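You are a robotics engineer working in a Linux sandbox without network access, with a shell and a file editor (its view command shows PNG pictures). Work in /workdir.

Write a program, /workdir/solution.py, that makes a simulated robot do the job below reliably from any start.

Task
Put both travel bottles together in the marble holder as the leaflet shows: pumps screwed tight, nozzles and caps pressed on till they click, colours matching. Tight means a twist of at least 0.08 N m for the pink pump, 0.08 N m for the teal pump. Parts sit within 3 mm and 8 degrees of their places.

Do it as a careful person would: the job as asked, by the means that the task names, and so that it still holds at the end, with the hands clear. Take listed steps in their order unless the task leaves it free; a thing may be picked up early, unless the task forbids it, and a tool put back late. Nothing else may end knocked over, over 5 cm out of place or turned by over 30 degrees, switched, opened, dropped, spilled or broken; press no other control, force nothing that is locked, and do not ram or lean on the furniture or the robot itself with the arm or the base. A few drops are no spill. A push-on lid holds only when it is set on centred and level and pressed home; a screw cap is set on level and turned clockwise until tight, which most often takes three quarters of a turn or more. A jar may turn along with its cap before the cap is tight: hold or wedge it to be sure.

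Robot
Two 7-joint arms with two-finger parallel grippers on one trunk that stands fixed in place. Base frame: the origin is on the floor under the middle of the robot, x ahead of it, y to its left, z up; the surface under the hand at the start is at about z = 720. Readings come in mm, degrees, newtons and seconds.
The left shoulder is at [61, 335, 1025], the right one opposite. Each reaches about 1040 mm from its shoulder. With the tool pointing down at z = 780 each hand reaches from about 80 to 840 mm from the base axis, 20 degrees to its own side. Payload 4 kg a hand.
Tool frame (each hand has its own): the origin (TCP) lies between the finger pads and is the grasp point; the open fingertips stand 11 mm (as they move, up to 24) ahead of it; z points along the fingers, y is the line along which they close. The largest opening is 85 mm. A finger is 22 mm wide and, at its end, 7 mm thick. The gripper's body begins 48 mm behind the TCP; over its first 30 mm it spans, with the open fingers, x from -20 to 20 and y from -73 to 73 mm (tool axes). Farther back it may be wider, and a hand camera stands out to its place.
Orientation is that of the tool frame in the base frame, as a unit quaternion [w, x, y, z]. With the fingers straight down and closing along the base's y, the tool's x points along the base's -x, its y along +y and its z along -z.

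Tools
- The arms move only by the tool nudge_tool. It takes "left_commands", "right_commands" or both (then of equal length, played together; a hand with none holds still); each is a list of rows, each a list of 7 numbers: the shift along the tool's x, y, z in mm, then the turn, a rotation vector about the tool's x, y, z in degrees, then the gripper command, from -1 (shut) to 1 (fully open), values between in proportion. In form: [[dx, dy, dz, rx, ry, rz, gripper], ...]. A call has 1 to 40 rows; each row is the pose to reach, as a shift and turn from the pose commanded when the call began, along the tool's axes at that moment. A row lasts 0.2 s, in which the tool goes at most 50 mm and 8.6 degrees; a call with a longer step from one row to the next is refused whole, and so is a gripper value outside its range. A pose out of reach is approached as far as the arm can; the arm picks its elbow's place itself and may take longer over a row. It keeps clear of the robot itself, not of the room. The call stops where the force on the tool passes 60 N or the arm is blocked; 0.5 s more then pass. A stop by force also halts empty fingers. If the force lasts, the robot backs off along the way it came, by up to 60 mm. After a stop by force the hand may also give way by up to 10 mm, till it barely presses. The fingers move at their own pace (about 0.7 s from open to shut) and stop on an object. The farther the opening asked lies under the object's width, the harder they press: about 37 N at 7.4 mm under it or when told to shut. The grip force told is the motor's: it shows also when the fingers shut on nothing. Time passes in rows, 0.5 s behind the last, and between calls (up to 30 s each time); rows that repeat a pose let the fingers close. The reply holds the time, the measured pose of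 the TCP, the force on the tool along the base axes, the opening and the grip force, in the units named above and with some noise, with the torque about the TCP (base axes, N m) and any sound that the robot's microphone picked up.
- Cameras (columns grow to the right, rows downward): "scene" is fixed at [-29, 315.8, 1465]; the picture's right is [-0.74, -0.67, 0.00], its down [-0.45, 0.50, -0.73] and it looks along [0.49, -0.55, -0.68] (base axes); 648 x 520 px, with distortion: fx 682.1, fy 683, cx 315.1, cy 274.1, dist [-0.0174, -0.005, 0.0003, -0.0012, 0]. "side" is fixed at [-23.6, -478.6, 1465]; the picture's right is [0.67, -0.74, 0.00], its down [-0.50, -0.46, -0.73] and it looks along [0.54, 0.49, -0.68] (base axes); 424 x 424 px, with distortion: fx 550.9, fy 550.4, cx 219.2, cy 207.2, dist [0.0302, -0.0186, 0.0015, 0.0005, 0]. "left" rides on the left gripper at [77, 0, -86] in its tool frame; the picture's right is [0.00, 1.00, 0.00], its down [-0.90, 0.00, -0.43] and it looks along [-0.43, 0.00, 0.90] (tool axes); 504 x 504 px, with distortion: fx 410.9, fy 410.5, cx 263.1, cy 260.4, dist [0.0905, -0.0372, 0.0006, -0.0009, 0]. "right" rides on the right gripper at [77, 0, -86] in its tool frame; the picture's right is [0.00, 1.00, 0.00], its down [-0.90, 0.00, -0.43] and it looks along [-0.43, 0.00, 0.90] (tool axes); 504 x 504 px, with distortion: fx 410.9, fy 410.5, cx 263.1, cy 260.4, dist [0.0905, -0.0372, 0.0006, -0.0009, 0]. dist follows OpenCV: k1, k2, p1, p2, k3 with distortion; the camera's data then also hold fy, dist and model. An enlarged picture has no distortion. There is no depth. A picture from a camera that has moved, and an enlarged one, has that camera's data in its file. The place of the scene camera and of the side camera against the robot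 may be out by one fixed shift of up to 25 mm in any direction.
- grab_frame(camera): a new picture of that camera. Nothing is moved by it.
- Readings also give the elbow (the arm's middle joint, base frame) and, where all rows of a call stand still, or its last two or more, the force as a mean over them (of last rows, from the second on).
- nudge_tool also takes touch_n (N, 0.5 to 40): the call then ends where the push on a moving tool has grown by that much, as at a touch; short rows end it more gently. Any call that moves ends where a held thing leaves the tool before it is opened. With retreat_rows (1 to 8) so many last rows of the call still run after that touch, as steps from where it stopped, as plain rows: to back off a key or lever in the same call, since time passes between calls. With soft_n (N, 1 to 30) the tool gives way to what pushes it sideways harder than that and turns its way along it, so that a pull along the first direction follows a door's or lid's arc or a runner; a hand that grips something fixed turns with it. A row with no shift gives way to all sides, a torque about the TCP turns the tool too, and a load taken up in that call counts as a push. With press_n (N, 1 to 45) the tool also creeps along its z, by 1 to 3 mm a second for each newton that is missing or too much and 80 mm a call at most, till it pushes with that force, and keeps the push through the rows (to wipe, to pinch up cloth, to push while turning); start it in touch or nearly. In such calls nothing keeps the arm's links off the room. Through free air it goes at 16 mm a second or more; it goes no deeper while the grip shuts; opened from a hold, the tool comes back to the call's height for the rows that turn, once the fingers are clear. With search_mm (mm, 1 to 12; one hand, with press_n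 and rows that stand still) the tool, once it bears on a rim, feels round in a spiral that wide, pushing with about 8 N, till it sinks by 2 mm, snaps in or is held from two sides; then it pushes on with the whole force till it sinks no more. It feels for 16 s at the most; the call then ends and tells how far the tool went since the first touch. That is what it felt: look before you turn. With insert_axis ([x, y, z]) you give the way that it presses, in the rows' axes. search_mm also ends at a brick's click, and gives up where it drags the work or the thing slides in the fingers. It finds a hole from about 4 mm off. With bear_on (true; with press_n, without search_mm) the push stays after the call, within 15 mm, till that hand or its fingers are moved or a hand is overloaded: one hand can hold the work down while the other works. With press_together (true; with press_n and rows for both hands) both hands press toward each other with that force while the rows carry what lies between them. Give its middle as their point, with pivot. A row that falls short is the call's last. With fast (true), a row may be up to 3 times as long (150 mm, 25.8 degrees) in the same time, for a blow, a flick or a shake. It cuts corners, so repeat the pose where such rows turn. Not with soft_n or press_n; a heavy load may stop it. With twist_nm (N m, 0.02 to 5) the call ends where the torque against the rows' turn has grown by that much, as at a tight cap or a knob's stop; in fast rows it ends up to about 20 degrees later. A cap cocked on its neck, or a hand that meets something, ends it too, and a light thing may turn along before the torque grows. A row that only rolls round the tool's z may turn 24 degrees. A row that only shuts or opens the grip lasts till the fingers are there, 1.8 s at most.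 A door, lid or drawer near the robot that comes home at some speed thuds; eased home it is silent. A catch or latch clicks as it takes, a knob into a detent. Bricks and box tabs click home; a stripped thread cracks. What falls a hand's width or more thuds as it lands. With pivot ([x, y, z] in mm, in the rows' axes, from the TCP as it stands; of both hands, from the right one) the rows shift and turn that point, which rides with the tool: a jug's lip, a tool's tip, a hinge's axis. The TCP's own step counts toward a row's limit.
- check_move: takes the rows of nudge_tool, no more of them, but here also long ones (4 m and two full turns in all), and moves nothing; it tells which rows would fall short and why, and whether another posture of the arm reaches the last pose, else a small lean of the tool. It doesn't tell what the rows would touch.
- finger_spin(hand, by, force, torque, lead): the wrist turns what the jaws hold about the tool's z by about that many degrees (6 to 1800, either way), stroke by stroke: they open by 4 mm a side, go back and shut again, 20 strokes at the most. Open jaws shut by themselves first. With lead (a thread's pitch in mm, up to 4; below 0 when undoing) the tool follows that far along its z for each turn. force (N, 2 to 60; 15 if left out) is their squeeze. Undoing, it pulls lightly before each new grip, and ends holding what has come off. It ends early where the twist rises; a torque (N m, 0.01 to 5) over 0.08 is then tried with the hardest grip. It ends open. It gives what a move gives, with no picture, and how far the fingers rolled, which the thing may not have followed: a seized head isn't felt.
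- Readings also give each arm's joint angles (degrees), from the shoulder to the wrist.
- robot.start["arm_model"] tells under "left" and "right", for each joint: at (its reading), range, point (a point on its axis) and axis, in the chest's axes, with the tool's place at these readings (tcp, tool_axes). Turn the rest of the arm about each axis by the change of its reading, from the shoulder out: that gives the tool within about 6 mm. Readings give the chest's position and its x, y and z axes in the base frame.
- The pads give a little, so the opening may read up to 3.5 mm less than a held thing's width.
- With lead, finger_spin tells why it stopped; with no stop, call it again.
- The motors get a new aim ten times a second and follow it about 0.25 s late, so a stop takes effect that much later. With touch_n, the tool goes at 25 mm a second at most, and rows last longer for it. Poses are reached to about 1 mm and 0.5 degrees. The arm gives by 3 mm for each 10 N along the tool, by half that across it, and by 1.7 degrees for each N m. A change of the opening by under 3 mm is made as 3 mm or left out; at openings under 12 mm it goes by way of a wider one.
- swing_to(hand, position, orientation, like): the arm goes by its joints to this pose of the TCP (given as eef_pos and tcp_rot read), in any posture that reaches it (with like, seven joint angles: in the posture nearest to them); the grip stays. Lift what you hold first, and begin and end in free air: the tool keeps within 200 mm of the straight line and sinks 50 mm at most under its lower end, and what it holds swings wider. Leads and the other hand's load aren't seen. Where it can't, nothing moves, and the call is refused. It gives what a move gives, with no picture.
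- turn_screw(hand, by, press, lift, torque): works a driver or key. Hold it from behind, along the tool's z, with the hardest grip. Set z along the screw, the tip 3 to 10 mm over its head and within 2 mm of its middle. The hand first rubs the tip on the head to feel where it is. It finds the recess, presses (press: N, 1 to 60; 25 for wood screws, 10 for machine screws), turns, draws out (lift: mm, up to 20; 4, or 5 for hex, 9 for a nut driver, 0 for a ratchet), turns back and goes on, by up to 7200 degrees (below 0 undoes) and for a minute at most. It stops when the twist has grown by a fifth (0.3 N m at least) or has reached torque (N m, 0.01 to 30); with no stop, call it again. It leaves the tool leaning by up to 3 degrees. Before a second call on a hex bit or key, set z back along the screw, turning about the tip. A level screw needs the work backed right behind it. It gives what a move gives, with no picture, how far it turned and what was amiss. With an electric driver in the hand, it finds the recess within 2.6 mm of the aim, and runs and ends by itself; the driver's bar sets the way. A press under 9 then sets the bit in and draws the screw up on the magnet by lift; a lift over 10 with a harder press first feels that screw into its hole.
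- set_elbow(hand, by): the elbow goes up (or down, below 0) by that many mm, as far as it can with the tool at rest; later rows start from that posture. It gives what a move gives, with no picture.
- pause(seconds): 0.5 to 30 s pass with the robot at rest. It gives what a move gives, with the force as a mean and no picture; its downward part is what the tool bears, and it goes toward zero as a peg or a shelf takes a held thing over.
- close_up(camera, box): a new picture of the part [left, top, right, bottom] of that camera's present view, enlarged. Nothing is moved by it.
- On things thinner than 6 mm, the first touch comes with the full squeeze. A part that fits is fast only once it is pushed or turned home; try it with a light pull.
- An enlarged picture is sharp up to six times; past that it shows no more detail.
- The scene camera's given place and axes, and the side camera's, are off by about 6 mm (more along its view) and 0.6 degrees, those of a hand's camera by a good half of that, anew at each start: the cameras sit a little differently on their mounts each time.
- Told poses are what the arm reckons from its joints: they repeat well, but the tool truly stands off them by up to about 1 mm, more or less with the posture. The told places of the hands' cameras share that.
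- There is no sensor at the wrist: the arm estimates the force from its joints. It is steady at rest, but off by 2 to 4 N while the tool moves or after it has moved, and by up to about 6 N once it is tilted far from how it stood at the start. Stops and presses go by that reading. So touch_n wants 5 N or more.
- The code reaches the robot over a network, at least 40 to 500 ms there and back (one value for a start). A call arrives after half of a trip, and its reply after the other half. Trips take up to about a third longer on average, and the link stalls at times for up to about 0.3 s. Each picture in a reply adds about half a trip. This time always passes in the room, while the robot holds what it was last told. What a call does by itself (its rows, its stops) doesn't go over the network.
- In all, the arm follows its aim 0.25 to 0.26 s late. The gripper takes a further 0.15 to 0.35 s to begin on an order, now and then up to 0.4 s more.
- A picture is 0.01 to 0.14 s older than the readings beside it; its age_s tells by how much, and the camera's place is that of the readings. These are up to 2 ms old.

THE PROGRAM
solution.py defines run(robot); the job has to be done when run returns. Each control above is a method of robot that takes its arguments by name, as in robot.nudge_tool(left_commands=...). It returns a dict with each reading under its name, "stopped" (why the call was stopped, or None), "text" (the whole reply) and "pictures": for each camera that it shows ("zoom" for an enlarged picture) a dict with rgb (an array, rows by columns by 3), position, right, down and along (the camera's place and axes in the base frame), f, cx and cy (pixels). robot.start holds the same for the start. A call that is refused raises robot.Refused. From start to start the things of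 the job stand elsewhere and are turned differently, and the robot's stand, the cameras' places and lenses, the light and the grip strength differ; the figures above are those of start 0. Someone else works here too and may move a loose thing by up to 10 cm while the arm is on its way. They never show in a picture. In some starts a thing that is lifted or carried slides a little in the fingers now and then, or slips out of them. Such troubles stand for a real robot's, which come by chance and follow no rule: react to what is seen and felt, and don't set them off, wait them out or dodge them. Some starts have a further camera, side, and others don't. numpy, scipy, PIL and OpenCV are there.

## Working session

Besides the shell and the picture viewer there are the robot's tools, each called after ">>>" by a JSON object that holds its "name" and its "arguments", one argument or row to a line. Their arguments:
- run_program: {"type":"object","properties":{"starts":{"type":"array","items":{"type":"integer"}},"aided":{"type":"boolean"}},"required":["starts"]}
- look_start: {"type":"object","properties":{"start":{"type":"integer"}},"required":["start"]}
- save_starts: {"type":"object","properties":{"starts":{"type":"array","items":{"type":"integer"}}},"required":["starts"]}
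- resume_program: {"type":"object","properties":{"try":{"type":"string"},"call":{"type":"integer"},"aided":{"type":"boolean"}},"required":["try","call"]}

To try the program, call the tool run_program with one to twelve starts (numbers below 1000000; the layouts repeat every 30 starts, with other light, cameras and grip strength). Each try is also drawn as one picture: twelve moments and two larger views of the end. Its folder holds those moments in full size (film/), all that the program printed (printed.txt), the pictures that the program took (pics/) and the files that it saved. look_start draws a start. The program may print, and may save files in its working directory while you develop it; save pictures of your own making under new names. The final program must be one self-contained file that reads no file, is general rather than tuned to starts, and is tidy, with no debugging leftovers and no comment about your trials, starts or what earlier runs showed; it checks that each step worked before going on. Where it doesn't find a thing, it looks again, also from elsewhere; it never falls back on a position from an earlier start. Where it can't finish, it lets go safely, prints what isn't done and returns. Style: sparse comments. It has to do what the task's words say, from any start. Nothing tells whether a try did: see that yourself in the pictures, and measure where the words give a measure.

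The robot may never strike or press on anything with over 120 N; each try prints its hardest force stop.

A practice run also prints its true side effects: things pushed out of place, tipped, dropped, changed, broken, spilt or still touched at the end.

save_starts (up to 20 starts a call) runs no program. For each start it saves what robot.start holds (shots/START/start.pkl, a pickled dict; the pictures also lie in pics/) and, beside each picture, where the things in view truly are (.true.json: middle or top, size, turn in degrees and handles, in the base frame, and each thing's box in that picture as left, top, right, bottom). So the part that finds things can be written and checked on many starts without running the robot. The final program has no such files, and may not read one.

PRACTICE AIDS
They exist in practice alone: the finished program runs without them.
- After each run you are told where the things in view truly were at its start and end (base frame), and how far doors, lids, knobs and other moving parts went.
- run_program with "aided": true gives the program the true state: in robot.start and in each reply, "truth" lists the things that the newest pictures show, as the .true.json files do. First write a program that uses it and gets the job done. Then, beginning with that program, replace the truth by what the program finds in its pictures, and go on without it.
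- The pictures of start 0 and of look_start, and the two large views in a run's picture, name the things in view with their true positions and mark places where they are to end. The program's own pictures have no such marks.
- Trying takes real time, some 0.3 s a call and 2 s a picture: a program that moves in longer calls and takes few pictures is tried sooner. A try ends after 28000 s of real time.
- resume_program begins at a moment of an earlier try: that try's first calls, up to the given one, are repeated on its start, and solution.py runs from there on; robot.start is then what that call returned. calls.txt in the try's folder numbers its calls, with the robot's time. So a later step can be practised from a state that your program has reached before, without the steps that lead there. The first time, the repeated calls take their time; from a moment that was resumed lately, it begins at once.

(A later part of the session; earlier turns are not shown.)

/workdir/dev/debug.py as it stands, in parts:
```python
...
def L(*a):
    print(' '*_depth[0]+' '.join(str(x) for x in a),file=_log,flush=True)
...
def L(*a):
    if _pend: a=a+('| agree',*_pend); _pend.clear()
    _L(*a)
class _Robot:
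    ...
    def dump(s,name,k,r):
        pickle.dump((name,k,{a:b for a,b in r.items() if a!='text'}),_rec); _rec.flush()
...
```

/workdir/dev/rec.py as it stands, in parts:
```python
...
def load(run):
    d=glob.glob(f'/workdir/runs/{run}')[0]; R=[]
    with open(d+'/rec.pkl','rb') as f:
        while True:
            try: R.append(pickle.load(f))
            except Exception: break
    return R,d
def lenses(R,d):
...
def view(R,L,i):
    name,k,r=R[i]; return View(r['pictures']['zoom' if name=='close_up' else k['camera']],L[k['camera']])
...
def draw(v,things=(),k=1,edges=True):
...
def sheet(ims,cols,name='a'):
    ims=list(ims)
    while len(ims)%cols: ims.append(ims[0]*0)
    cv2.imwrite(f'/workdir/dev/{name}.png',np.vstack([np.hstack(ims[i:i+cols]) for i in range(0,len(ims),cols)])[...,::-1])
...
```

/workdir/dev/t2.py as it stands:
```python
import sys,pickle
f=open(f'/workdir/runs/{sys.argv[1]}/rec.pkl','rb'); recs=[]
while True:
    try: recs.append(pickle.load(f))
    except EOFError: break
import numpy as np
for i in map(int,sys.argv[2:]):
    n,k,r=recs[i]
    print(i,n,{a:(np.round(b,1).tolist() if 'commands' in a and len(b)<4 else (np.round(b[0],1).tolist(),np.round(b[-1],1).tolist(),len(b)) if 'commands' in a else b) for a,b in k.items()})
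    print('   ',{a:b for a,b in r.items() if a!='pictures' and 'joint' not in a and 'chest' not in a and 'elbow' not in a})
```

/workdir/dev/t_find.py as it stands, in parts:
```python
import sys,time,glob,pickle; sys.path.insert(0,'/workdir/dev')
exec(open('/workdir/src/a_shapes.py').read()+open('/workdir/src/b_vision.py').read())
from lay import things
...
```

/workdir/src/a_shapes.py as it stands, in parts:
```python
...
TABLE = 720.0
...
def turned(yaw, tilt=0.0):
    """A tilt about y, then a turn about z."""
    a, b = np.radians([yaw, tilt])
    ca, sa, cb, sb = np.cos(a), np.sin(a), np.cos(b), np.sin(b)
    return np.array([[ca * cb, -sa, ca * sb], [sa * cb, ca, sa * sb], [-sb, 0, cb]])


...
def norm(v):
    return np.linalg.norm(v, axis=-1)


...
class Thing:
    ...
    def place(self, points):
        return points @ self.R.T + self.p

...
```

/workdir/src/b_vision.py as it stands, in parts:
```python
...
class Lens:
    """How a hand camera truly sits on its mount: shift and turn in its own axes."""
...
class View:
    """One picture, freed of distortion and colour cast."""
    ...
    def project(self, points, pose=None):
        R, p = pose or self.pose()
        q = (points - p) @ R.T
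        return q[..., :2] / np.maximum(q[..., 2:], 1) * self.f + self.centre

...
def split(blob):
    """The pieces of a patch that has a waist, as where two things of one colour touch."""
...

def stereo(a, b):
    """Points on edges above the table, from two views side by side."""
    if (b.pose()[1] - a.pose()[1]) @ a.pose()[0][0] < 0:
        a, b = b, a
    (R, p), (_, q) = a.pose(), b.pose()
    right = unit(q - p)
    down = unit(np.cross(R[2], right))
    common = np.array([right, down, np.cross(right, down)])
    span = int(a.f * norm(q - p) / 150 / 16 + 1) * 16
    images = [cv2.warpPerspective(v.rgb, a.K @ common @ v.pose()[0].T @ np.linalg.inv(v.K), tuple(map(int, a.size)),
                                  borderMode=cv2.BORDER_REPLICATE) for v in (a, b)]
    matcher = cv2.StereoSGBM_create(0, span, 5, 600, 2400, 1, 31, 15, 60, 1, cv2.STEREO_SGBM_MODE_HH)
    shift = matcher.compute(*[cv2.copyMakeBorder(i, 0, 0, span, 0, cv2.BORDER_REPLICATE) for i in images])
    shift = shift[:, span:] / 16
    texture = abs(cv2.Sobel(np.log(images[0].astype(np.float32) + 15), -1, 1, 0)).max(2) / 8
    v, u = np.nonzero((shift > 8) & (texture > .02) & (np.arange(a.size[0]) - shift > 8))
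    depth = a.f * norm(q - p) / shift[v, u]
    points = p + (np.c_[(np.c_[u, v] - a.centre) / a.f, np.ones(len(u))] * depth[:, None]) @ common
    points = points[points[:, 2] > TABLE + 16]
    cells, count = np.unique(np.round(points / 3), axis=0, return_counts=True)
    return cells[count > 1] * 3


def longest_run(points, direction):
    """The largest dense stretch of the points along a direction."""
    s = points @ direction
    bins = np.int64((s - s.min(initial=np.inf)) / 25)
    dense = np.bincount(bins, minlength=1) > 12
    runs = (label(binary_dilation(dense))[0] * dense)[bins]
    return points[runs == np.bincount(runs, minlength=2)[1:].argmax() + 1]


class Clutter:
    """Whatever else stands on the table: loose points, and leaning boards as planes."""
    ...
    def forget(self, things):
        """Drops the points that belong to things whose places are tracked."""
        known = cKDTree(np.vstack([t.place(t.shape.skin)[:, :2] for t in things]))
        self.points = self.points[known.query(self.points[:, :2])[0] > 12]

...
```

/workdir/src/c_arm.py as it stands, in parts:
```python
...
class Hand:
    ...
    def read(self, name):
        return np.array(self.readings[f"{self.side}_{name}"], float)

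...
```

```bash
cd /workdir && cat /tmp/t2.py; ls /tmp/cl_* | wc -l; cat dev/rec.py; ls runs | tail -30; ls shots | head -50; cat shots/3/pics/000_scene.true.json 2>/dev/null | head -c 3000
```

```text
exec(open('/workdir/dev/rec.py').read().split("if __name__")[0])
import glob,pickle
for f in sorted(glob.glob('/tmp/cl_*.pkl')):
    CL=pickle.load(open(f,'rb')); stereo=lambda a,b:a
    c=Clutter([(x,0) for x in CL])
    print(f[8:-4],[(round(m[0]-(m[2]-TABLE)*n[2]/np.hypot(*n[:2])),round(bearing(-n)),sorted(round(m[1]+a[1]*x) for x in e)) for m,n,a,e in c.boards],len(c.points))
23
import sys,pickle,glob,re
exec(''.join(open(f'/workdir/src/{n}.py').read() for n in('a_shapes','b_vision','c_arm','d_job')))
def load(run):
    d=glob.glob(f'/workdir/runs/{run}')[0]; R=[]
    with open(d+'/rec.pkl','rb') as f:
        while True:
            try: R.append(pickle.load(f))
            except Exception: break
    return R,d
def lenses(R,d):
    L={'left':Lens(),'right':Lens()}; n=0
    for name,k,r in R:
        if name=='grab_frame' and n<21: n+=1; View(r['pictures'][k['camera']],L[k['camera']]).learn_white()
    side=None
    for line in open(d+'/log.txt'):
        m=re.match(r'\s*calibrate (\w+)',line)
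        if m: side=m[1]
        m=re.match(r'\s*->  \[(.*?)\]\[(.*?)\]',line)
        if m and side: L[side].error=np.array([float(x) for x in (m[1].replace(',',' ')+' '+m[2]).split()]); side=None
    return L
def view(R,L,i):
    name,k,r=R[i]; return View(r['pictures']['zoom' if name=='close_up' else k['camera']],L[k['camera']])
def tool(R,i):
    side=R[i][1]['camera']
    while side+'_eef_pos' not in R[i][2]: i-=1
    r=R[i][2]; w,x,y,z=r[side+'_tcp_rot']; return Rotation.from_quat([x,y,z,w]).as_matrix(),np.array(r[side+'_eef_pos'])
def draw(v,things=(),k=1,edges=True):
    im=cv2.resize((255*(v.rgb/max(160,np.percentile(v.rgb,99.5))).clip(0,1)**.8).astype(np.uint8),None,fx=k,fy=k,interpolation=cv2.INTER_CUBIC)
    for t in things:
        for c,S in t.solids():
            H=cv2.convexHull(v.project(S).astype(np.float32)); cv2.polylines(im,[(((H+.5)*k-.5)*16).astype(np.int32)],True,(255,255,0),1,cv2.LINE_AA,4)
        if t.kind=='pump':
            for q in v.project(t.place(TUBE)): cv2.circle(im,tuple(((q+.5)*k).astype(int)),1,(255,0,0),-1)
    if edges:
        for c in COLOURS:
            for q in ((v.outline(c)+.5)*k).astype(int)[::2]:
                if 0<=q.min() and q.max()<len(im): im[q[1],q[0]]=(0,0,255)
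    return im
def sheet(ims,cols,name='a'):
    ims=list(ims)
    while len(ims)%cols: ims.append(ims[0]*0)
    cv2.imwrite(f'/workdir/dev/{name}.png',np.vstack([np.hstack(ims[i:i+cols]) for i in range(0,len(ims),cols)])[...,::-1])
if __name__=='__main__':
    R,d=load(sys.argv[1]); L=lenses(R,d); ims=[]
    for i in sys.argv[2:]:
        im=draw(view(R,L,int(i)),edges=False); cv2.putText(im,i,(5,20),0,.6,(255,255,0),2); ims.append(im if len(sys.argv)<7 else cv2.resize(im,(378,378),interpolation=cv2.INTER_AREA))
    sheet(ims,min(4,len(ims)))
031_start54
031_start59
032_start39
032_start59
032_start60
032_start63
032_start64
032_start67
032_start72
032_start73
032_start74
032_start75
032_start76
032_start77
033_start59
033_start67
033_start70
033_start75
034_start61
034_start62
034_start65
034_start66
034_start68
034_start69
034_start71
034_start78
034_start79
034_start80
034_start81
034_start82
0
1
10
11
12
13
14
15
16
17
18
19
2
20
21
22
23
24
25
26
27
28
29
3
4
5
6
7
8
9
{"time_s": 0.0, "things": [{"name": "marble bottle holder", "centre": [493.0, 129.0, 734.0], "size": [144.0, 68.0, 28.0], "yaw": 178.0, "tilt": 0, "foot_top_z": [720.0, 747.0], "box": [155, 318, 264, 386]}, {"name": "pink travel bottle", "centre": [419.0, 25.0, 755.0], "size": [34.0, 34.0, 70.0], "yaw": -21.0, "tilt": 0, "foot_top_z": [720.0, 790.0], "box": [270, 289, 300, 336]}, {"name": "teal travel bottle", "centre": [606.0, -78.0, 755.0], "size": [34.0, 34.0, 70.0], "yaw": -27.0, "tilt": 0, "foot_top_z": [720.0, 790.0], "box": [199, 230, 228, 272]}, {"name": "pink pump", "centre": [371.0, 70.0, 734.0], "size": [27.0, 27.0, 79.0], "yaw": -63.0, "tilt": 90, "foot_top_z": [720.0, 747.0], "box": [293, 328, 312, 367]}, {"name": "pink nozzle", "centre": [527.0, -193.0, 727.0], "size": [16.0, 16.0, 15.0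], "yaw": -68.0, "tilt": 0, "foot_top_z": [720.0, 735.0], "box": [278, 234, 287, 243]}, {"name": "pink bottle cap", "centre": [400.0, 222.0, 733.0], "size": [27.0, 27.0, 27.0], "yaw": -135.0, "tilt": 0, "foot_top_z": [720.0, 747.0], "box": [225, 402, 247, 432]}, {"name": "teal pump", "centre": [329.0, -115.0, 734.0], "size": [27.0, 27.0, 79.0], "yaw": -119.0, "tilt": 90, "foot_top_z": [720.0, 747.0], "box": [351, 271, 387, 293]}, {"name": "teal nozzle", "centre": [580.0, -20.0, 727.0], "size": [16.0, 16.0, 15.0], "yaw": 69.0, "tilt": 0, "foot_top_z": [720.0, 735.0], "box": [206, 278, 216, 290]}, {"name": "teal bottle cap", "centre": [342.0, 173.0, 733.0], "size": [27.0, 27.0, 27.0], "yaw": 101.0, "tilt": 0, "foot_top_z": [720.0, 747.0], "box": [282, 389, 303, 418]}, {"name": "opal globe", "centre": [506.0, -247.0, 741.0], "size": [42.0, 42.0, 43.0], "yaw": -180.0, "tilt": 0, "foot_top_z": [720.0, 763.0], "box": [293, 210, 314, 235]}, {"name": "opal globe", "centre": [579.0, -247.0, 741.0], "size": [42.0, 42.0, 43.0], "yaw": -180.0, "tilt": 0, "foot_top_z": [720.0, 763.0], "box": [259, 203, 280, 228]}, {"name": "opal globe", "centre": [433.0, -247.0, 741.0], "size": [42.0, 42.0, 43.0], "yaw": -180.0, "tilt": 0, "foot_top_z": [720.0, 763.0], "box": [328, 217, 350, 243]}, {"name": "vanity mirror", "centre": [508.0, -415.0, 738.0], "size": [230.0, 210.0, 36.0], "yaw": -90.0, "tilt": 0, "foot_top_z": [720.0, 756.0], "box": [267, 153, 371, 226]}, {"name": "pump rest", "centre": [518.0, -90.0, 749.0], "size": [48.0, 100.0, 58.0], "yaw": -90.0, "tilt": 0, "foot_top_z": [720.0, 778.0], "box": [228, 234, 294, 287]}, {"name": "leaflet", "centre": [767.0, -415.0, 853.0], "size": [420.0, 193.0, 265.0], "yaw": -90.0, "tilt": 0, "foot_top_z": [720.0, 985.0], "box": [161, 28, 302, 224]},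 {"name": "leaflet", "centre": [777.0, 48.0, 853.0], "size": [420.0, 193.0, 265.0], "yaw": -88.0, "tilt": 0, "foot_top_z": [720.0, 985.0], "box": [-31, 106, 202, 381]}]}
```

```bash
cd /workdir && cat > /tmp/t3.py <<'EOF'
exec(open('/workdir/dev/rec.py').read().split("if __name__")[0])
import glob,pickle,json
fs=sorted(glob.glob('/tmp/cl_*.pkl'))
tiles=[]
for f in fs:
    CL=[c for c in pickle.load(open(f,'rb')) if len(c)]
    st=int(f.split('start')[1][:-4])
    T=json.load(open(f'/workdir/shots/{st%30}/pics/000_scene.true.json'))['things']
    stereo=lambda a,b:a
    c=Clutter([(x,0) for x in CL])
    P=c.points
    sup=sum((cKDTree(x/[1,1,1.5]).query(P/[1,1,1.5])[0]<6 for x in CL),0)
    im=np.full((400,280,3),255,np.uint8)
    def px(q): return (int((q[0]-200)*.4),int((500-q[1])*.4))
    for t in T:
        if t['name']=='leaflet': continue
        a,b=np.array(t['size'][:2])/2
        if t['tilt']>45 and 'pump' in t['name']: a=40
        C=np.array([[a,b,0],[a,-b,0],[-a,-b,0],[-a,b,0]])@turned(t['yaw']).T+t['centre']
        cv2.polylines(im,[np.int32([px(q) for q in C])],True,(0,170,0),1)
    dense=cKDTree(P).query_ball_point(P,12,return_length=True)>14
    for s,col in ((2,(255,0,0)),(3,(0,0,255)),(4,(0,0,0))):
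        for q in P[dense&(np.minimum(sup,4)==s)]:
            x,y=px(q)
            if 0<=x<280 and 0<=y<400: im[y,x]=col
    cv2.putText(im,f[8:-4],(2,12),0,.4,(0,0,0),1); im[0]=0; im[:,0]=0
    tiles.append(im)
sheet(tiles[-12:],6)
EOF
python /tmp/t3.py
```

```text
(no output)
```

View /workdir/dev/a.png

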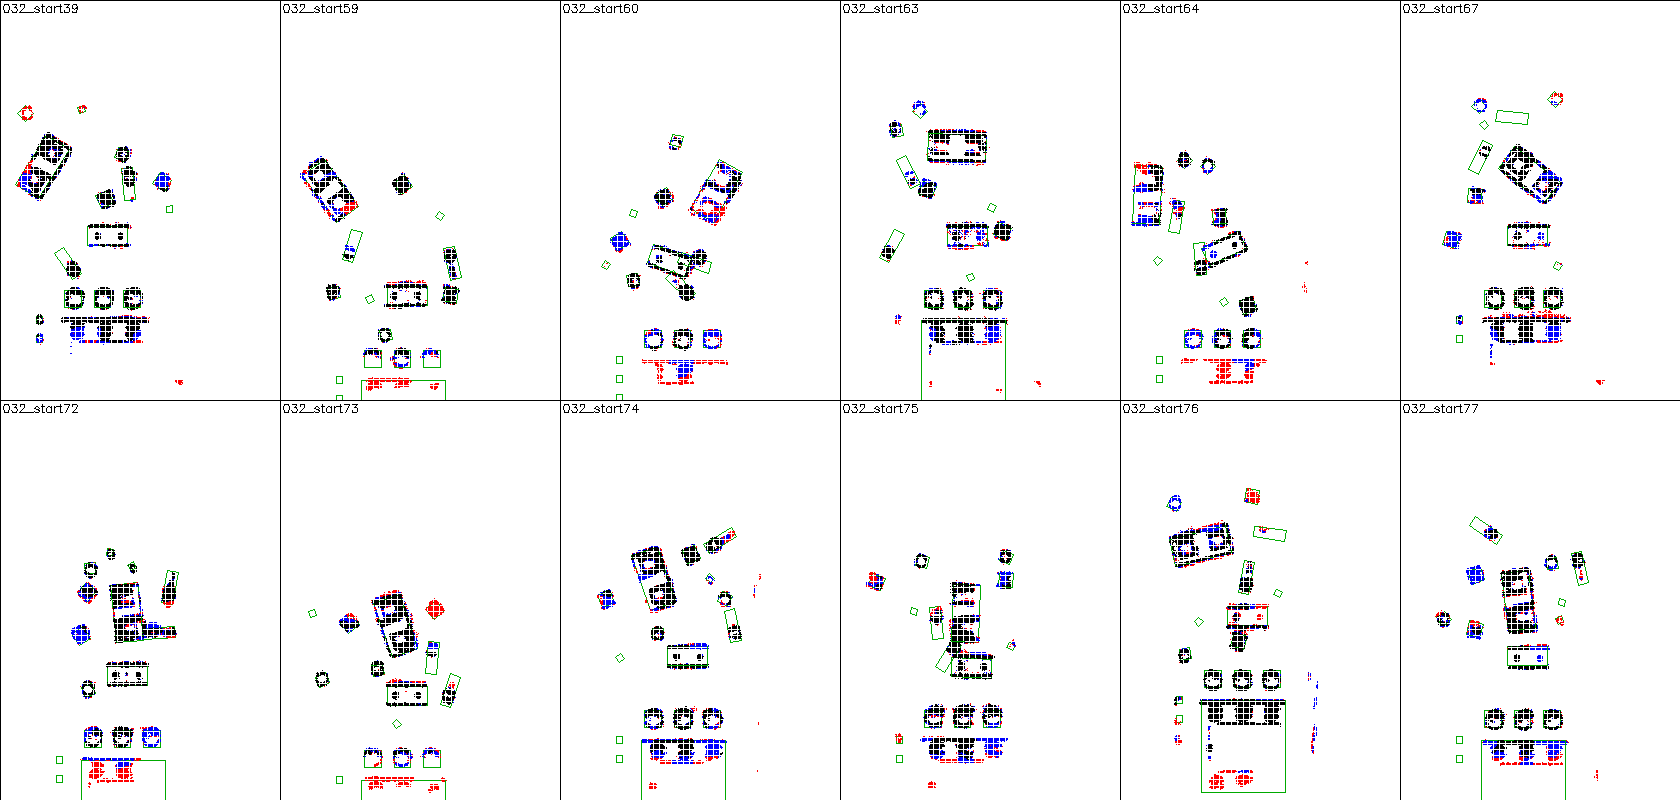

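```bash
cd /workdir && python - <<'EOF'
import json
for t in json.load(open('/workdir/shots/8/pics/000_scene.true.json'))['things']: print(t['name'],t['centre'],t['size'],t['yaw'])
EOF
grep -n "found\|survey\|Retry\|make_room\|slide" runs/034_start68/log.txt | head -40 | cut -c1-260; sed -n 1,40p dev/debug.py
```

```text
marble bottle holder [459.0, -5.0, 734.0] [144.0, 68.0, 28.0] 95.0
pink travel bottle [586.0, -125.0, 755.0] [34.0, 34.0, 70.0] -98.0
teal travel bottle [486.0, 114.0, 755.0] [34.0, 34.0, 70.0] -130.0
pink pump [580.0, -64.0, 734.0] [27.0, 27.0, 79.0] -84.0
pink nozzle [361.0, 35.0, 727.0] [16.0, 16.0, 15.0] 55.0
pink bottle cap [516.0, -117.0, 733.0] [27.0, 27.0, 27.0] 154.0
teal pump [484.0, -284.0, 734.0] [27.0, 27.0, 79.0] -168.0
teal nozzle [590.0, -15.0, 727.0] [16.0, 16.0, 15.0] -69.0
teal bottle cap [588.0, 91.0, 733.0] [27.0, 27.0, 27.0] 63.0
pump rest [518.0, -190.0, 749.0] [48.0, 100.0, 58.0] -90.0
opal globe [506.0, -347.0, 741.0] [42.0, 42.0, 43.0] -180.0
opal globe [579.0, -347.0, 741.0] [42.0, 42.0, 43.0] -180.0
opal globe [433.0, -347.0, 741.0] [42.0, 42.0, 43.0] -180.0
leaflet [746.0, -71.0, 853.0] [420.0, 193.0, 265.0] -85.0
led module [348.0, -400.0, 735.0] [16.0, 16.0, 30.0] -180.0
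led module [348.0, -447.0, 735.0] [16.0, 16.0, 30.0] -180.0
2:survey
254: make_room <teal pump [468.0, -287.7, 733.4] y-170 l90.0>
270:  slide_rest right <teal pump [468.1, -287.0, 733.4] y-169 l90.0>
277: make_room <teal pump [468.1, -287.0, 733.4] y-169 l90.0>
281: make_room <teal pump [468.1, -287.0, 733.4] y-169 l90.0>
285: make_room <teal pump [468.1, -287.0, 733.4] y-169 l90.0>
289: make_room <teal pump [468.1, -287.0, 733.4] y-169 l90.0>
293: make_room <teal pump [468.1, -287.0, 733.4] y-169 l90.0>
297: make_room <teal pump [468.1, -287.0, 733.4] y-169 l90.0>
301: make_room <teal pump [468.1, -287.0, 733.4] y-169 l90.0>


# ======== dev only
import pickle, functools, time, sys
_log=open('log.txt','w'); _rec=open('rec.pkl','wb'); _depth=[0]; _n=[0]; _truth={}
def L(*a):
    print(' '*_depth[0]+' '.join(str(x) for x in a),file=_log,flush=True)
def F(x):
    if isinstance(x,Thing): return f'<{x} {np.round(x.p,1).tolist()} y{x.yaw:.0f} l{x.lean:.1f}>'
    if isinstance(x,Hand): return x.side
    if isinstance(x,Pose): return f'P({np.round(x.p,1).tolist()},{x.yaw:.0f},{x.tilt:.0f})'
    if isinstance(x,Grip): return f'Grip({np.round(x.offset,1).tolist()},{x.pitch:.1f})'
    if isinstance(x,Grasp): return f'G({x.score:.0f},{x.hand.side},{F(x.pose)},{x.opening:.0f})'
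    if isinstance(x,View): return 'V'
    if isinstance(x,np.ndarray): return str(np.round(x,1).tolist())
    if isinstance(x,(float,np.floating)): return f'{x:.2f}'
    if isinstance(x,(list,tuple,set)): return '['+','.join(F(y) for y in x)+']'
    if callable(x): return ''
    return str(x)
def _wrap(cls,name,after=None):
    f=getattr(cls,name)
    @functools.wraps(f)
    def g(self,*a,**k):
        L(f'{name}',*[F(x) for x in a]); _depth[0]+=1
        try:
            r=f(self,*a,**k)
            ex=after(self,*a) if after else ''
            if r is not None or ex: L('->',F(r) if r is not None else '',ex)
            return r
        except Trouble as t:
            if not getattr(t,'seen',0): L('!!',t); t.seen=1
            raise
        finally: _depth[0]-=1
    setattr(cls,name,g)
for _name,_after in dict(survey=lambda s:' '.join(F(t) for t in s.things.values()),search=None,pick=lambda s,p,g,c:F(g.hand.grip),put_down=None,make_room=None,slide_rest=None,set_on=None,work_in=None,search_holder=None,screw=None,confirm=None,tighten=None,press_from_above=None,mount=None,take_off=None,lift_off=None,recover=None,find_holder=None,update=None,
    calibrate=lambda s,h:F(h.lens.error[:3])+str(np.round(h.lens.error[3:],2)),recheck=lambda s,h,p,z:F(p),check_holder=lambda s,v,c:F(s.holder)+F(s.stack(c)[:1]),
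    check_grip=lambda s,h,v:F(h.grip),check_tube=lambda s,h,v:F(h.grip),check_from_side=lambda s,h,v,k:F(k[0]),inspect=lambda s,h,p:F(p)).items():
    if hasattr(Job,_name): _wrap(Job,_name,_after)
_agree=agreement
def agreement(views,thing,*a,**k):
```

```bash
cd /workdir && cat > /tmp/t4.py <<'EOF'
exec(open('/workdir/dev/rec.py').read().split("if __name__")[0])
import glob,pickle,json,os
for d in sorted(glob.glob('/workdir/runs/034_*')):
    run=os.path.basename(d)
    if os.path.exists(f'/tmp/cl_{run}.pkl'): continue
    R,d=load(run); L={'left':Lens(),'right':Lens()}
    V=[View(r['pictures'][k['camera']],L[k['camera']]) for n,k,r in R if n=='grab_frame' and 0][:21]
    G=[(k,r) for n,k,r in R if n=='grab_frame'][:21]
    V=[View(r['pictures'][k['camera']],L[k['camera']]) for k,r in G]
    rows=[V[0:3],V[3:6],V[6:9],V[9:13],V[13:17],V[17:21]]
    CL=[stereo(a,b) for row in rows for a,b in zip(row,row[1:])]
    pickle.dump(CL,open(f'/tmp/cl_{run}.pkl','wb'))
EOF
python /tmp/t4.py; python /tmp/t3.py
```

```text
(no output)
```

View /workdir/dev/a.png

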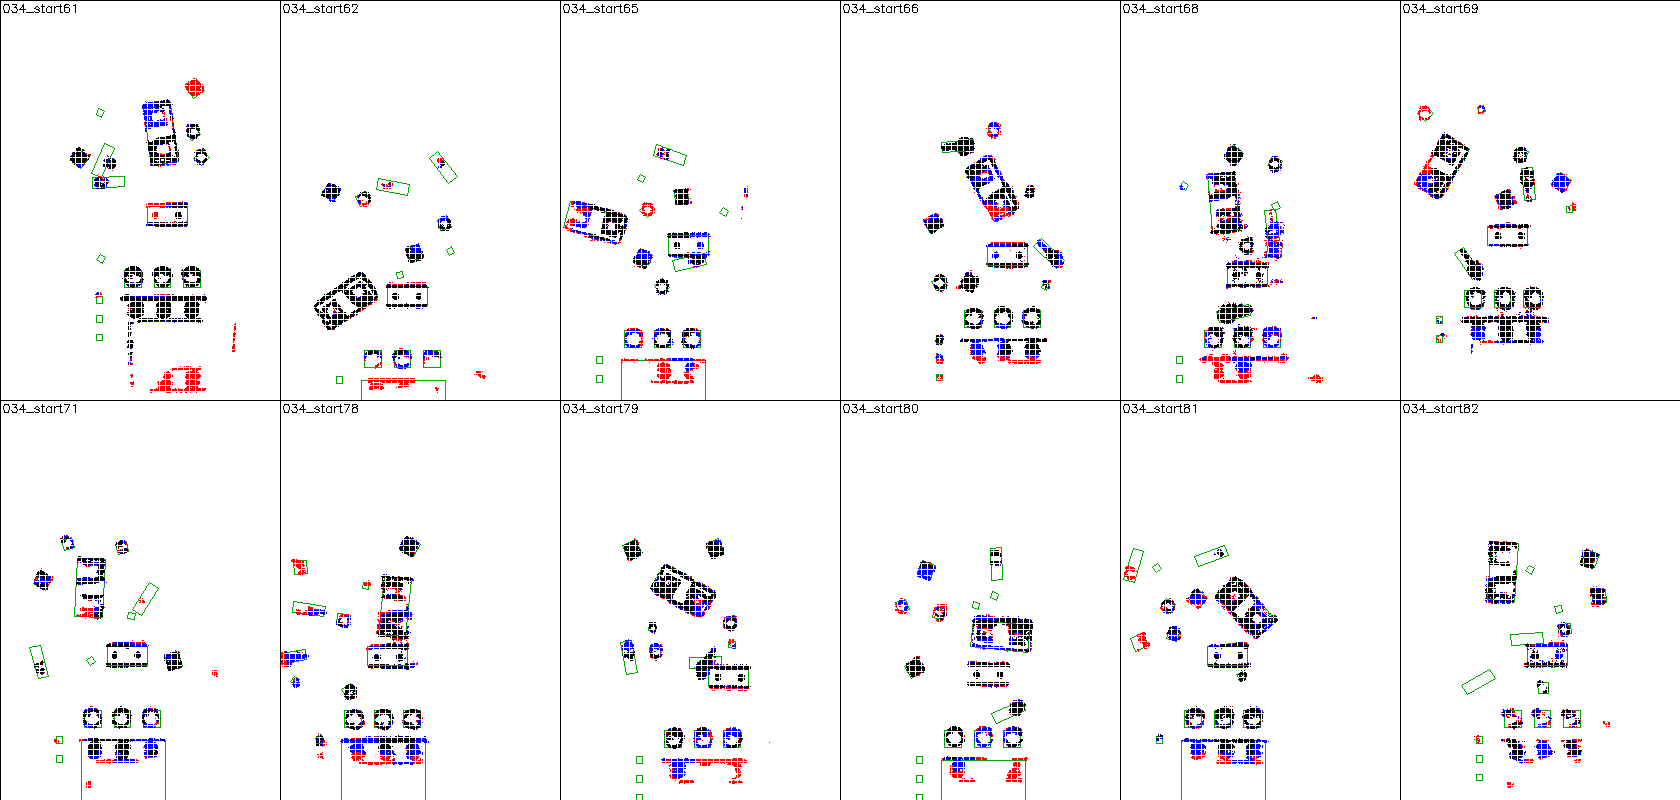

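```bash
cd /workdir && cat > /tmp/t5.py <<'EOF'
exec(open('/workdir/dev/rec.py').read().split("if __name__")[0])
CL=pickle.load(open('/tmp/cl_034_start68.pkl','rb'))
tiles=[]
for i,c in enumerate(CL):
    c=c[(abs(c[:,0]-490)<110)&(abs(c[:,1]+280)<110)]
    im=np.full((330,330,3),255,np.uint8)
    for q in c[np.argsort(c[:,2])]:
        h=np.clip((q[2]-730)/60,0,1); cv2.circle(im,(int((q[0]-380)*1.5),int((-170-q[1])*1.5)),2,(int(255*h),0,int(255*(1-h))),-1)
    cv2.putText(im,str(i),(2,12),0,.5,(0,0,0),1); im[0]=0; im[:,0]=0
    if i>=6: tiles.append(im)
R,d=load('034_start68'); L=lenses(R,d)
G=[i for i,r in enumerate(R) if r[0]=='grab_frame'][:21]
for k in (14,15,16):
    v=view(R,L,G[k]); q=v.project(np.array([490,-280,725.])).astype(int); im=draw(v,edges=False)
    im=cv2.copyMakeBorder(im,110,110,110,110,0)[q[1]:q[1]+220,q[0]:q[0]+220]; tiles.append(cv2.resize(im,(330,330),interpolation=cv2.INTER_CUBIC))
sheet(tiles,4)
EOF
python /tmp/t5.py
```

```text
(no output)
```

View /workdir/dev/a.png

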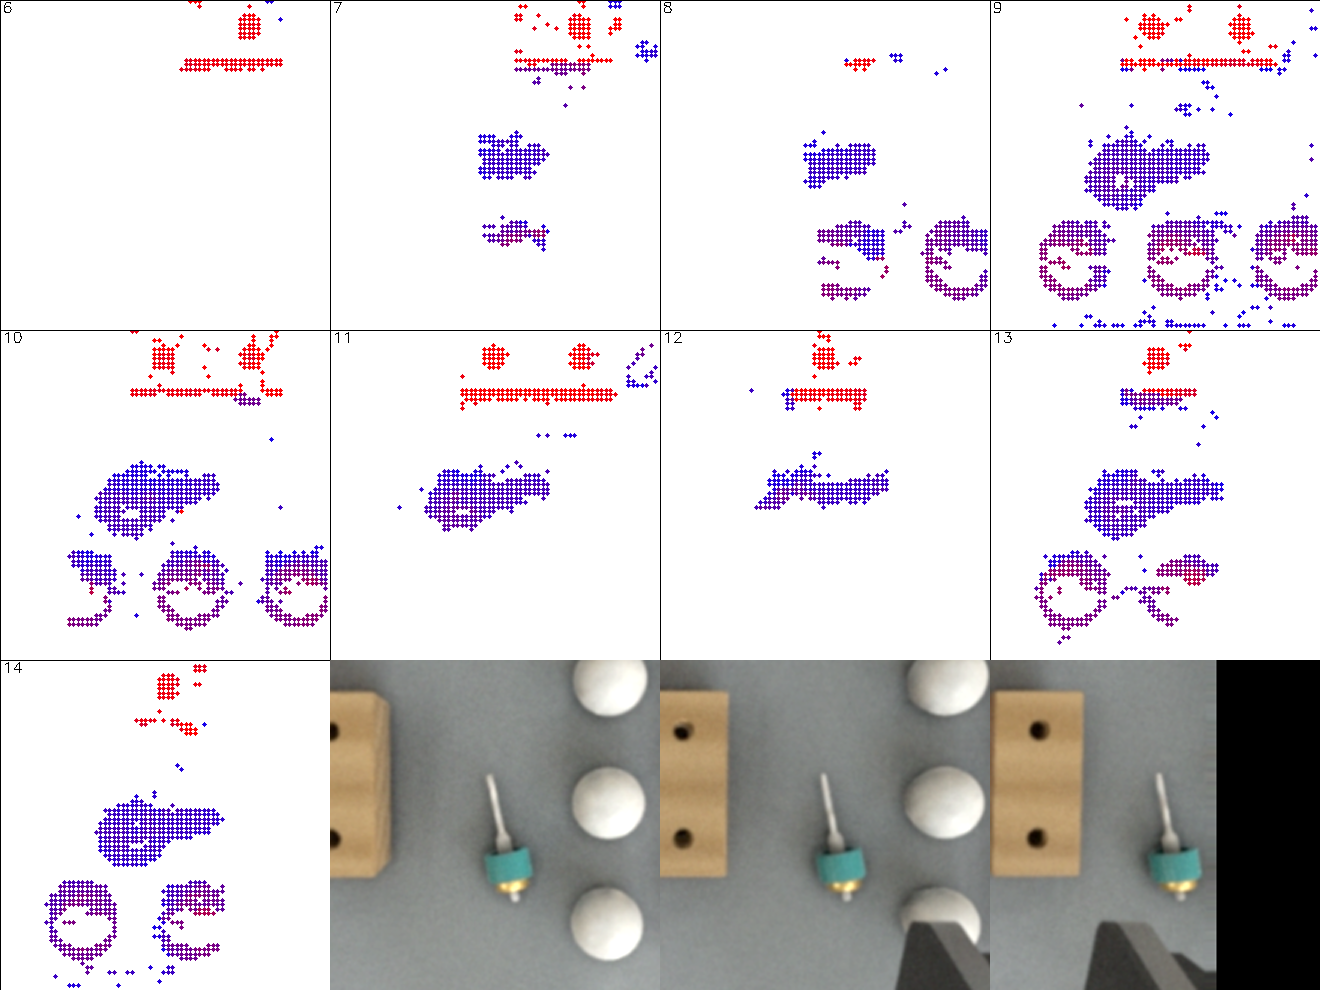

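```bash
cd /workdir && cat > /tmp/t6.py <<'EOF'
exec(open('/workdir/dev/rec.py').read().split("if __name__")[0])
import glob,pickle,json,os
import inspect
src=open('/workdir/src/b_vision.py').read()
s=src[src.index('def stereo'):src.index('def longest_run')]
s=s.replace("    points = points[points[:, 2] > TABLE + 16]\n    cells, count = np.unique(np.round(points / 3), axis=0, return_counts=True)\n    return cells[count > 1] * 3","    k=points[:, 2] > TABLE + 16\n    return np.float32(np.c_[points[k],texture[v,u][k]]),np.percentile(texture,[30,50])")
exec(s)
for d in sorted(glob.glob('/workdir/runs/034_*')+glob.glob('/workdir/runs/032_*')):
    run=os.path.basename(d)
    R,d=load(run); L={'left':Lens(),'right':Lens()}
    G=[(k,r) for n,k,r in R if n=='grab_frame'][:21]
    V=[View(r['pictures'][k['camera']],L[k['camera']]) for k,r in G]
    rows=[V[0:3],V[3:6],V[6:9],V[9:13],V[13:17],V[17:21]]
    CL=[stereo(a,b) for row in rows for a,b in zip(row,row[1:])]
    pickle.dump(CL,open(f'/tmp/raw_{run}.pkl','wb'))
    m=np.array([c[1] for c in CL]); print(run,np.median(m[:6],0).round(4),np.median(m[6:],0).round(4),m[:,1].max().round(4))
EOF
python /tmp/t6.py
```

```text
032_start39 [0.0045 0.007 ] [0.0032 0.0054] 0.0078
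032_start59 [0.0045 0.0074] [0.0048 0.0073] 0.0093
032_start60 [0.0066 0.0102] [0.0039 0.006 ] 0.011
032_start63 [0.0045 0.007 ] [0.0062 0.0099] 0.0108
032_start64 [0.0059 0.0089] [0.0034 0.005 ] 0.0099
032_start67 [0.0043 0.0063] [0.0049 0.008 ] 0.0084
032_start72 [0.0042 0.0065] [0.0047 0.0073] 0.0084
032_start73 [0.0077 0.012 ] [0.0046 0.0072] 0.0124
032_start74 [0.003  0.0051] [0.0042 0.0068] 0.0075
032_start75 [0.0045 0.007 ] [0.0057 0.0088] 0.0103
032_start76 [0.0052 0.0078] [0.0034 0.0052] 0.0091
032_start77 [0.0043 0.0064] [0.0037 0.0055] 0.0081
034_start61 [0.0037 0.0056] [0.0036 0.0055] 0.0067
034_start62 [0.0042 0.0072] [0.0036 0.0057] 0.0088
034_start65 [0.0048 0.0076] [0.004  0.0061] 0.0093
034_start66 [0.0051 0.0076] [0.0047 0.0073] 0.0088
034_start68 [0.0044 0.0072] [0.0053 0.0083] 0.0086
034_start69 [0.0039 0.0061] [0.0041 0.0064] 0.0073
034_start71 [0.0048 0.0075] [0.0036 0.0053] 0.0087
034_start78 [0.004  0.0063] [0.0044 0.007 ] 0.0083
034_start79 [0.0043 0.0069] [0.004  0.0061] 0.0085
034_start80 [0.0038 0.0061] [0.0037 0.0054] 0.0078
034_start81 [0.0038 0.0056] [0.0038 0.0058] 0.0068
034_start82 [0.0043 0.0066] [0.0068 0.0106] 0.0109
```

```bash
cd /workdir && cat > /tmp/t7.py <<'EOF'
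exec(open('/workdir/dev/rec.py').read().split("if __name__")[0])
import glob,pickle,json
from scipy.sparse.csgraph import connected_components
def cells(c,th):
    p=c[c[:,3]>th][:,:3].astype(float)
    cs,n=np.unique(np.round(p/3),axis=0,return_counts=True); return cs[n>1]*3
stereo=lambda a,b:a
def boxdist(t,P):
    q=abs((P[:,:2]-t['centre'][:2])@turned(t['yaw'])[:2,:2]); a=np.array(t['size'][:2])/2
    if 'globe' in t['name'] or 'cap' in t['name'] or 'nozzle' in t['name']: return norm(q)-a[0]
    if t['tilt']>45: a=np.array([40,13.5])
    return norm(np.maximum(q-a,0))
for f in sorted(glob.glob('/tmp/raw_*.pkl')):
    raw=pickle.load(open(f,'rb')); st=int(f.split('start')[1][:-4])
    T=json.load(open(f'/workdir/shots/{st%30}/pics/000_scene.true.json'))['things']
    out=[]
    for th in (.02,.03,.045,.07):
        c=Clutter([(cells(x[0],th),0) for x in raw]); P=c.points
        P=P[cKDTree(P).query_ball_point(P,12,return_length=True)>14]
        gl=[t for t in T if 'globe' in t['name']]; gy=gl[0]['centre'][1]
        D=np.min([boxdist(t,P) for t in T if t['name']!='leaflet'],0)
        zone=(P[:,1]>gy-10)&(P[:,0]<650)
        # rim coverage on near half of the globes
        a=np.radians(np.arange(0,181,15)); rim=np.vstack([np.array(t['centre'][:2])+21*np.c_[np.cos(a),np.sin(a)] for t in gl])
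        cov=cKDTree(P[:,:2]).query(rim)[0]
        over=np.min([boxdist(t,P) for t in gl],0); over=over[(over<20)&(over<=D+1e-6)&zone]
        out.append(f'{(zone&(D>12)).sum():4d} cov{cov.max():5.1f} ov{np.percentile(over,99):5.1f} b{len(c.boards)}')
    print(f[9:-4],' | '.join(out))
EOF
python /tmp/t7.py
```

```text
032_start39    8 cov  4.1 ov  9.4 b2 |    0 cov  5.1 ov  7.9 b2 |    0 cov  7.3 ov  6.8 b2 |    0 cov  8.1 ov  5.4 b2
032_start59  393 cov  7.1 ov  7.5 b2 |  133 cov  7.2 ov  7.2 b2 |   69 cov  9.9 ov  6.4 b2 |   44 cov 28.3 ov  6.1 b2
032_start60  723 cov  1.9 ov  5.9 b2 |  372 cov  2.2 ov  4.1 b2 |  228 cov  3.6 ov  2.9 b2 |  173 cov  8.0 ov  2.5 b2
032_start63   45 cov  2.2 ov  8.1 b2 |    1 cov  2.2 ov  5.9 b2 |    0 cov  5.0 ov  4.3 b2 |    0 cov 10.0 ov  2.6 b2
032_start64  549 cov  2.2 ov  5.3 b2 |  319 cov  2.2 ov  4.1 b2 |  147 cov  5.4 ov  3.0 b2 |   68 cov 12.1 ov  2.2 b2
032_start67   30 cov  5.1 ov 12.3 b2 |    3 cov  5.1 ov 10.1 b2 |    0 cov  8.1 ov  8.7 b2 |    0 cov  9.4 ov  6.6 b2
032_start72  682 cov  1.9 ov 12.1 b2 |  397 cov  2.9 ov  9.7 b2 |  223 cov  4.1 ov  8.6 b2 |   88 cov  7.6 ov  7.6 b2
032_start73  442 cov  7.1 ov  7.8 b2 |  209 cov  7.1 ov  7.2 b2 |  105 cov 10.4 ov  6.7 b2 |   71 cov 17.1 ov  6.0 b2
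032_start74  442 cov  3.6 ov  9.0 b2 |  317 cov  3.6 ov  6.7 b2 |  169 cov  3.6 ov  5.3 b2 |   61 cov  9.2 ov  4.6 b2
032_start75  924 cov  4.2 ov 16.5 b3 |  557 cov  6.3 ov 13.7 b2 |  298 cov  9.1 ov 10.0 b2 |  119 cov  9.1 ov  7.3 b2
032_start76   22 cov  1.9 ov  3.6 b2 |    0 cov  2.2 ov  3.4 b2 |    0 cov  3.3 ov  2.5 b2 |    0 cov  4.2 ov  2.4 b2
032_start77  650 cov  3.2 ov  8.2 b2 |  427 cov  3.5 ov  6.2 b2 |  261 cov  4.4 ov  5.7 b2 |   78 cov  5.8 ov  5.4 b2
034_start61  117 cov  1.9 ov 11.0 b2 |   97 cov  2.6 ov  9.4 b2 |   68 cov  4.5 ov  8.5 b2 |   38 cov  5.7 ov  7.2 b2
034_start62  376 cov  2.2 ov  4.5 b1 |  256 cov  2.2 ov  4.0 b1 |  133 cov  7.3 ov  3.3 b1 |   64 cov 19.2 ov  2.7 b1
034_start65  373 cov  2.2 ov  6.8 b2 |  216 cov  5.1 ov  5.7 b2 |  106 cov  7.3 ov  3.4 b2 |   66 cov 10.8 ov  3.0 b2
034_start66  327 cov  3.2 ov  9.1 b1 |  216 cov  3.2 ov  7.8 b1 |   88 cov  3.6 ov  6.2 b2 |   50 cov 11.4 ov  5.6 b1
034_start68  815 cov  1.9 ov 12.2 b1 |  415 cov  4.1 ov  8.7 b1 |  181 cov  7.0 ov  7.2 b1 |   72 cov 10.2 ov  6.8 b1
034_start69   12 cov  4.8 ov 10.6 b2 |    0 cov  5.7 ov  8.7 b2 |    0 cov  5.7 ov  7.4 b2 |    0 cov  8.9 ov  6.2 b2
034_start71   93 cov  2.8 ov  9.0 b2 |   54 cov  3.6 ov  7.2 b2 |   23 cov  7.2 ov  6.4 b2 |    8 cov 15.1 ov  5.8 b2
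034_start78  593 cov  3.0 ov  5.9 b2 |  337 cov  4.2 ov  4.7 b2 |  118 cov  9.1 ov  4.3 b2 |   72 cov 12.0 ov  1.8 b2
034_start79  819 cov  3.6 ov  8.3 b2 |  554 cov  6.4 ov  7.0 b2 |  398 cov  7.6 ov  5.7 b2 |  214 cov 10.0 ov  4.9 b2
034_start80 2115 cov  2.9 ov 11.8 b2 | 1621 cov  3.9 ov 10.8 b2 | 1175 cov  5.6 ov  9.5 b2 |  742 cov  8.6 ov  7.6 b2
034_start81  579 cov  4.0 ov  9.9 b2 |  394 cov  5.0 ov  7.8 b2 |  218 cov  5.0 ov  6.7 b2 |   71 cov  7.2 ov  5.6 b2
034_start82   55 cov  9.3 ov 10.8 b2 |   44 cov 15.2 ov  9.4 b2 |   27 cov 18.2 ov  7.6 b2 |    0 cov 21.2 ov  6.7 b2
```

```bash
cd /workdir && cat > /tmp/t7.py <<'EOF'
exec(open('/workdir/dev/rec.py').read().split("if __name__")[0])
import glob,pickle,json
from scipy.sparse.csgraph import connected_components
def cells(c,th):
    p=c[c[:,3]>th][:,:3].astype(float)
    cs,n=np.unique(np.round(p/3),axis=0,return_counts=True); return cs[n>1]*3
stereo=lambda a,b:a
def things(run):
    for line in open(f'/workdir/runs/{run}/log.txt'):
        if line.startswith('-> ') and 'holder' in line:
            return [Thing(c,k,turned(float(y),float(l)),eval(p)) for c,k,p,y,l in re.findall(r'<(\w+) (\w+) (\[.*?\]) y(-?\d+) l([\d.]+)>',line)]
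def forget2(P,things):
    known = cKDTree(np.vstack([t.place(t.shape.skin)[:, :2] for t in things]))
    gap=known.query(P[:,:2])[0]
    P,gap=P[gap>12],gap[gap>12]
    k=cKDTree(P).query_ball_point(P,12,return_length=True)>14; P,gap=P[k],gap[k]
    tree=cKDTree(P); lumps=connected_components(tree.sparse_distance_matrix(tree,6))[1]
    return P[np.isin(lumps,lumps[gap>28])]
def forget3(P,things):
    known = cKDTree(np.vstack([t.place(t.shape.skin)[:, :2] for t in things]))
    gap=known.query(P[:,:2])[0]
    far=P[gap>30]
    return P[(gap>12)&(cKDTree(far).query(P)[0]<20)]
tiles=[]
for f in sorted(glob.glob('/tmp/raw_*.pkl')):
    raw=pickle.load(open(f,'rb')); st=int(f.split('start')[1][:-4]); run=f[9:-4]
    T=[t for cam in glob.glob(f'/workdir/shots/{st%30}/pics/000_*.true.json') for t in json.load(open(cam))['things']]
    out=[]; TH=things(run)
    for th,mode in ((.02,0),(.02,2),(.03,0),(.03,2)):
        c=Clutter([(cells(x[0],th),0) for x in raw])
        if mode==0: c.forget(TH); P=c.points
        else: P=forget2(c.points,TH)
        P=P[cKDTree(P).query_ball_point(P,12,return_length=True)>14]
        gl=[t for t in T if 'globe' in t['name']]; gy=gl[0]['centre'][1]
        D=np.min([norm(P[:,:2]-t['centre'][:2])-21 for t in gl],0)
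        zone=(P[:,1]>gy-10)&(P[:,0]<650)
        a=np.radians(np.arange(0,181,15)); rim=np.vstack([np.array(t['centre'][:2])+21*np.c_[np.cos(a),np.sin(a)] for t in gl])
        cov=cKDTree(P[:,:2]).query(rim)[0]
        out.append(f'{(zone&(D>14)).sum():4d} cov{cov.max():5.1f} ov{np.percentile(D[zone&(D<14)],99):5.1f} b{len(c.boards)}')
    print(run,len(TH),' | '.join(out))
EOF
python /tmp/t7.py
```

```text
Traceback (most recent call last):
  File "/tmp/t7.py", line 31, in <module>
    if mode==0: c.forget(TH); P=c.points
                ~~~~~~~~^^^^
  File "<string>", line 614, in forget
TypeError: 'NoneType' object is not iterable
```

```bash
cd /workdir && grep -n "holder" runs/034_start68/log.txt | head -3 | cut -c1-300; sed -i "s/if line.startswith('-> ') and 'holder' in line/if '<marble holder' in line/" /tmp/t7.py; python /tmp/t7.py
```

```text
51:  -> [[wood,rest],[pink,cap],[teal,pump],[teal,nozzle],[pink,bottle],[pink,pump],[marble,holder],[pink,nozzle],[teal,cap],[teal,bottle]] 
52: -> [[wood,rest],[pink,cap],[teal,pump],[teal,nozzle],[pink,bottle],[pink,pump],[marble,holder],[pink,nozzle],[teal,cap],[teal,bottle]] <marble holder [457.5, -7.3, 747.2] y95 l0.0> <teal cap [586.3, 88.7, 733.2] y0 l0.0> <teal bottle [483.9, 110.4, 749.0] y45 l0.0> <teal pump [468.0, -287.7, 733
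88:  -> [[marble,holder],[pink,nozzle],[teal,cap],[teal,nozzle],[teal,bottle]] 
032_start39 10    0 cov  4.1 ov  9.4 b2 |    0 cov  4.1 ov  9.4 b2 |    0 cov  5.1 ov  7.9 b2 |    0 cov  5.1 ov  7.9 b2
032_start59 10  372 cov  7.1 ov  7.5 b2 |  368 cov  7.1 ov  7.5 b2 |  133 cov  7.2 ov  7.2 b2 |  126 cov  7.2 ov  7.2 b2
032_start60 10  583 cov  1.9 ov  5.9 b2 |  581 cov  1.9 ov  5.9 b2 |  253 cov  2.2 ov  4.1 b2 |  251 cov  2.2 ov  4.1 b2
032_start63 10    0 cov  2.2 ov  8.1 b2 |    0 cov  2.2 ov  8.1 b2 |    0 cov  2.2 ov  5.9 b2 |    0 cov  2.2 ov  5.9 b2
032_start64 10  549 cov  2.2 ov  5.3 b2 |  548 cov  2.2 ov  5.3 b2 |  319 cov  2.2 ov  4.1 b2 |  318 cov  2.2 ov  4.1 b2
032_start67 10    8 cov  5.1 ov 11.2 b2 |    8 cov  5.1 ov 11.2 b2 |    1 cov  5.1 ov 10.1 b2 |    1 cov  5.1 ov 10.1 b2
032_start72 10  646 cov  1.9 ov 11.2 b2 |  643 cov  1.9 ov 11.2 b2 |  390 cov  2.9 ov  9.7 b2 |  386 cov  2.9 ov  9.7 b2
032_start73 10  401 cov  7.1 ov  7.8 b2 |  400 cov  7.1 ov  7.8 b2 |  209 cov  7.1 ov  7.2 b2 |  205 cov  7.1 ov  7.2 b2
032_start74 10  437 cov  3.6 ov  8.2 b2 |  436 cov  3.6 ov  8.2 b2 |  317 cov  3.6 ov  6.7 b2 |  317 cov  3.6 ov  6.7 b2
032_start75 10  766 cov  4.2 ov 13.0 b3 |  766 cov  4.2 ov 13.0 b3 |  466 cov  6.3 ov 12.5 b2 |  457 cov  6.3 ov 12.5 b2
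032_start76 10    0 cov  1.9 ov  3.6 b2 |    0 cov  1.9 ov  3.6 b2 |    0 cov  2.2 ov  3.4 b2 |    0 cov  2.2 ov  3.4 b2
032_start77 10  649 cov  3.2 ov  8.2 b2 |  649 cov  3.2 ov  8.2 b2 |  427 cov  3.5 ov  6.2 b2 |  426 cov  3.5 ov  6.2 b2
034_start61 10    0 cov  1.9 ov 11.0 b2 |    0 cov  1.9 ov 11.0 b2 |    0 cov  2.6 ov  9.4 b2 |    0 cov  2.6 ov  9.4 b2
034_start62 10  376 cov  2.2 ov  4.5 b1 |  376 cov  2.2 ov  4.5 b1 |  256 cov  2.2 ov  4.0 b1 |  256 cov  2.2 ov  4.0 b1
034_start65 10  370 cov  2.2 ov  6.8 b2 |  369 cov  2.2 ov  6.8 b2 |  216 cov  5.1 ov  5.7 b2 |  216 cov  5.1 ov  5.7 b2
034_start66 10  324 cov  3.2 ov  9.1 b1 |  324 cov  3.2 ov  9.1 b1 |  216 cov  3.2 ov  7.8 b1 |  216 cov  3.2 ov  7.8 b1
034_start68 10  809 cov  1.9 ov 11.1 b1 |  674 cov  1.9 ov 11.1 b1 |  382 cov  4.1 ov  8.7 b1 |  380 cov  4.1 ov  8.7 b1
034_start69 10    2 cov  4.8 ov 10.4 b2 |    2 cov  4.8 ov 10.4 b2 |    0 cov  5.7 ov  8.7 b2 |    0 cov  5.7 ov  8.7 b2
034_start71 10   88 cov  2.8 ov  9.0 b2 |   88 cov  2.8 ov  9.0 b2 |   54 cov  3.6 ov  7.2 b2 |   51 cov  3.6 ov  7.2 b2
034_start78 10  576 cov  3.0 ov  5.9 b2 |  558 cov  3.0 ov  5.9 b2 |  326 cov  4.2 ov  4.7 b2 |  325 cov  4.2 ov  4.7 b2
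034_start79 10  629 cov  3.6 ov  8.3 b2 |  629 cov  3.6 ov  8.3 b2 |  395 cov  6.4 ov  7.0 b2 |  392 cov  6.4 ov  7.0 b2
034_start80 10  396 cov  2.9 ov 11.8 b2 |  394 cov  2.9 ov 11.8 b2 |  236 cov  3.9 ov 10.8 b2 |  236 cov  3.9 ov 10.8 b2
034_start81 10  576 cov  4.0 ov  9.8 b2 |  576 cov  4.0 ov  9.8 b2 |  394 cov  5.0 ov  7.8 b2 |  392 cov  5.0 ov  7.8 b2
034_start82 10   50 cov  9.3 ov 10.5 b2 |   50 cov  9.3 ov 10.5 b2 |   44 cov 15.2 ov  9.4 b2 |   40 cov 15.2 ov  9.4 b2
```

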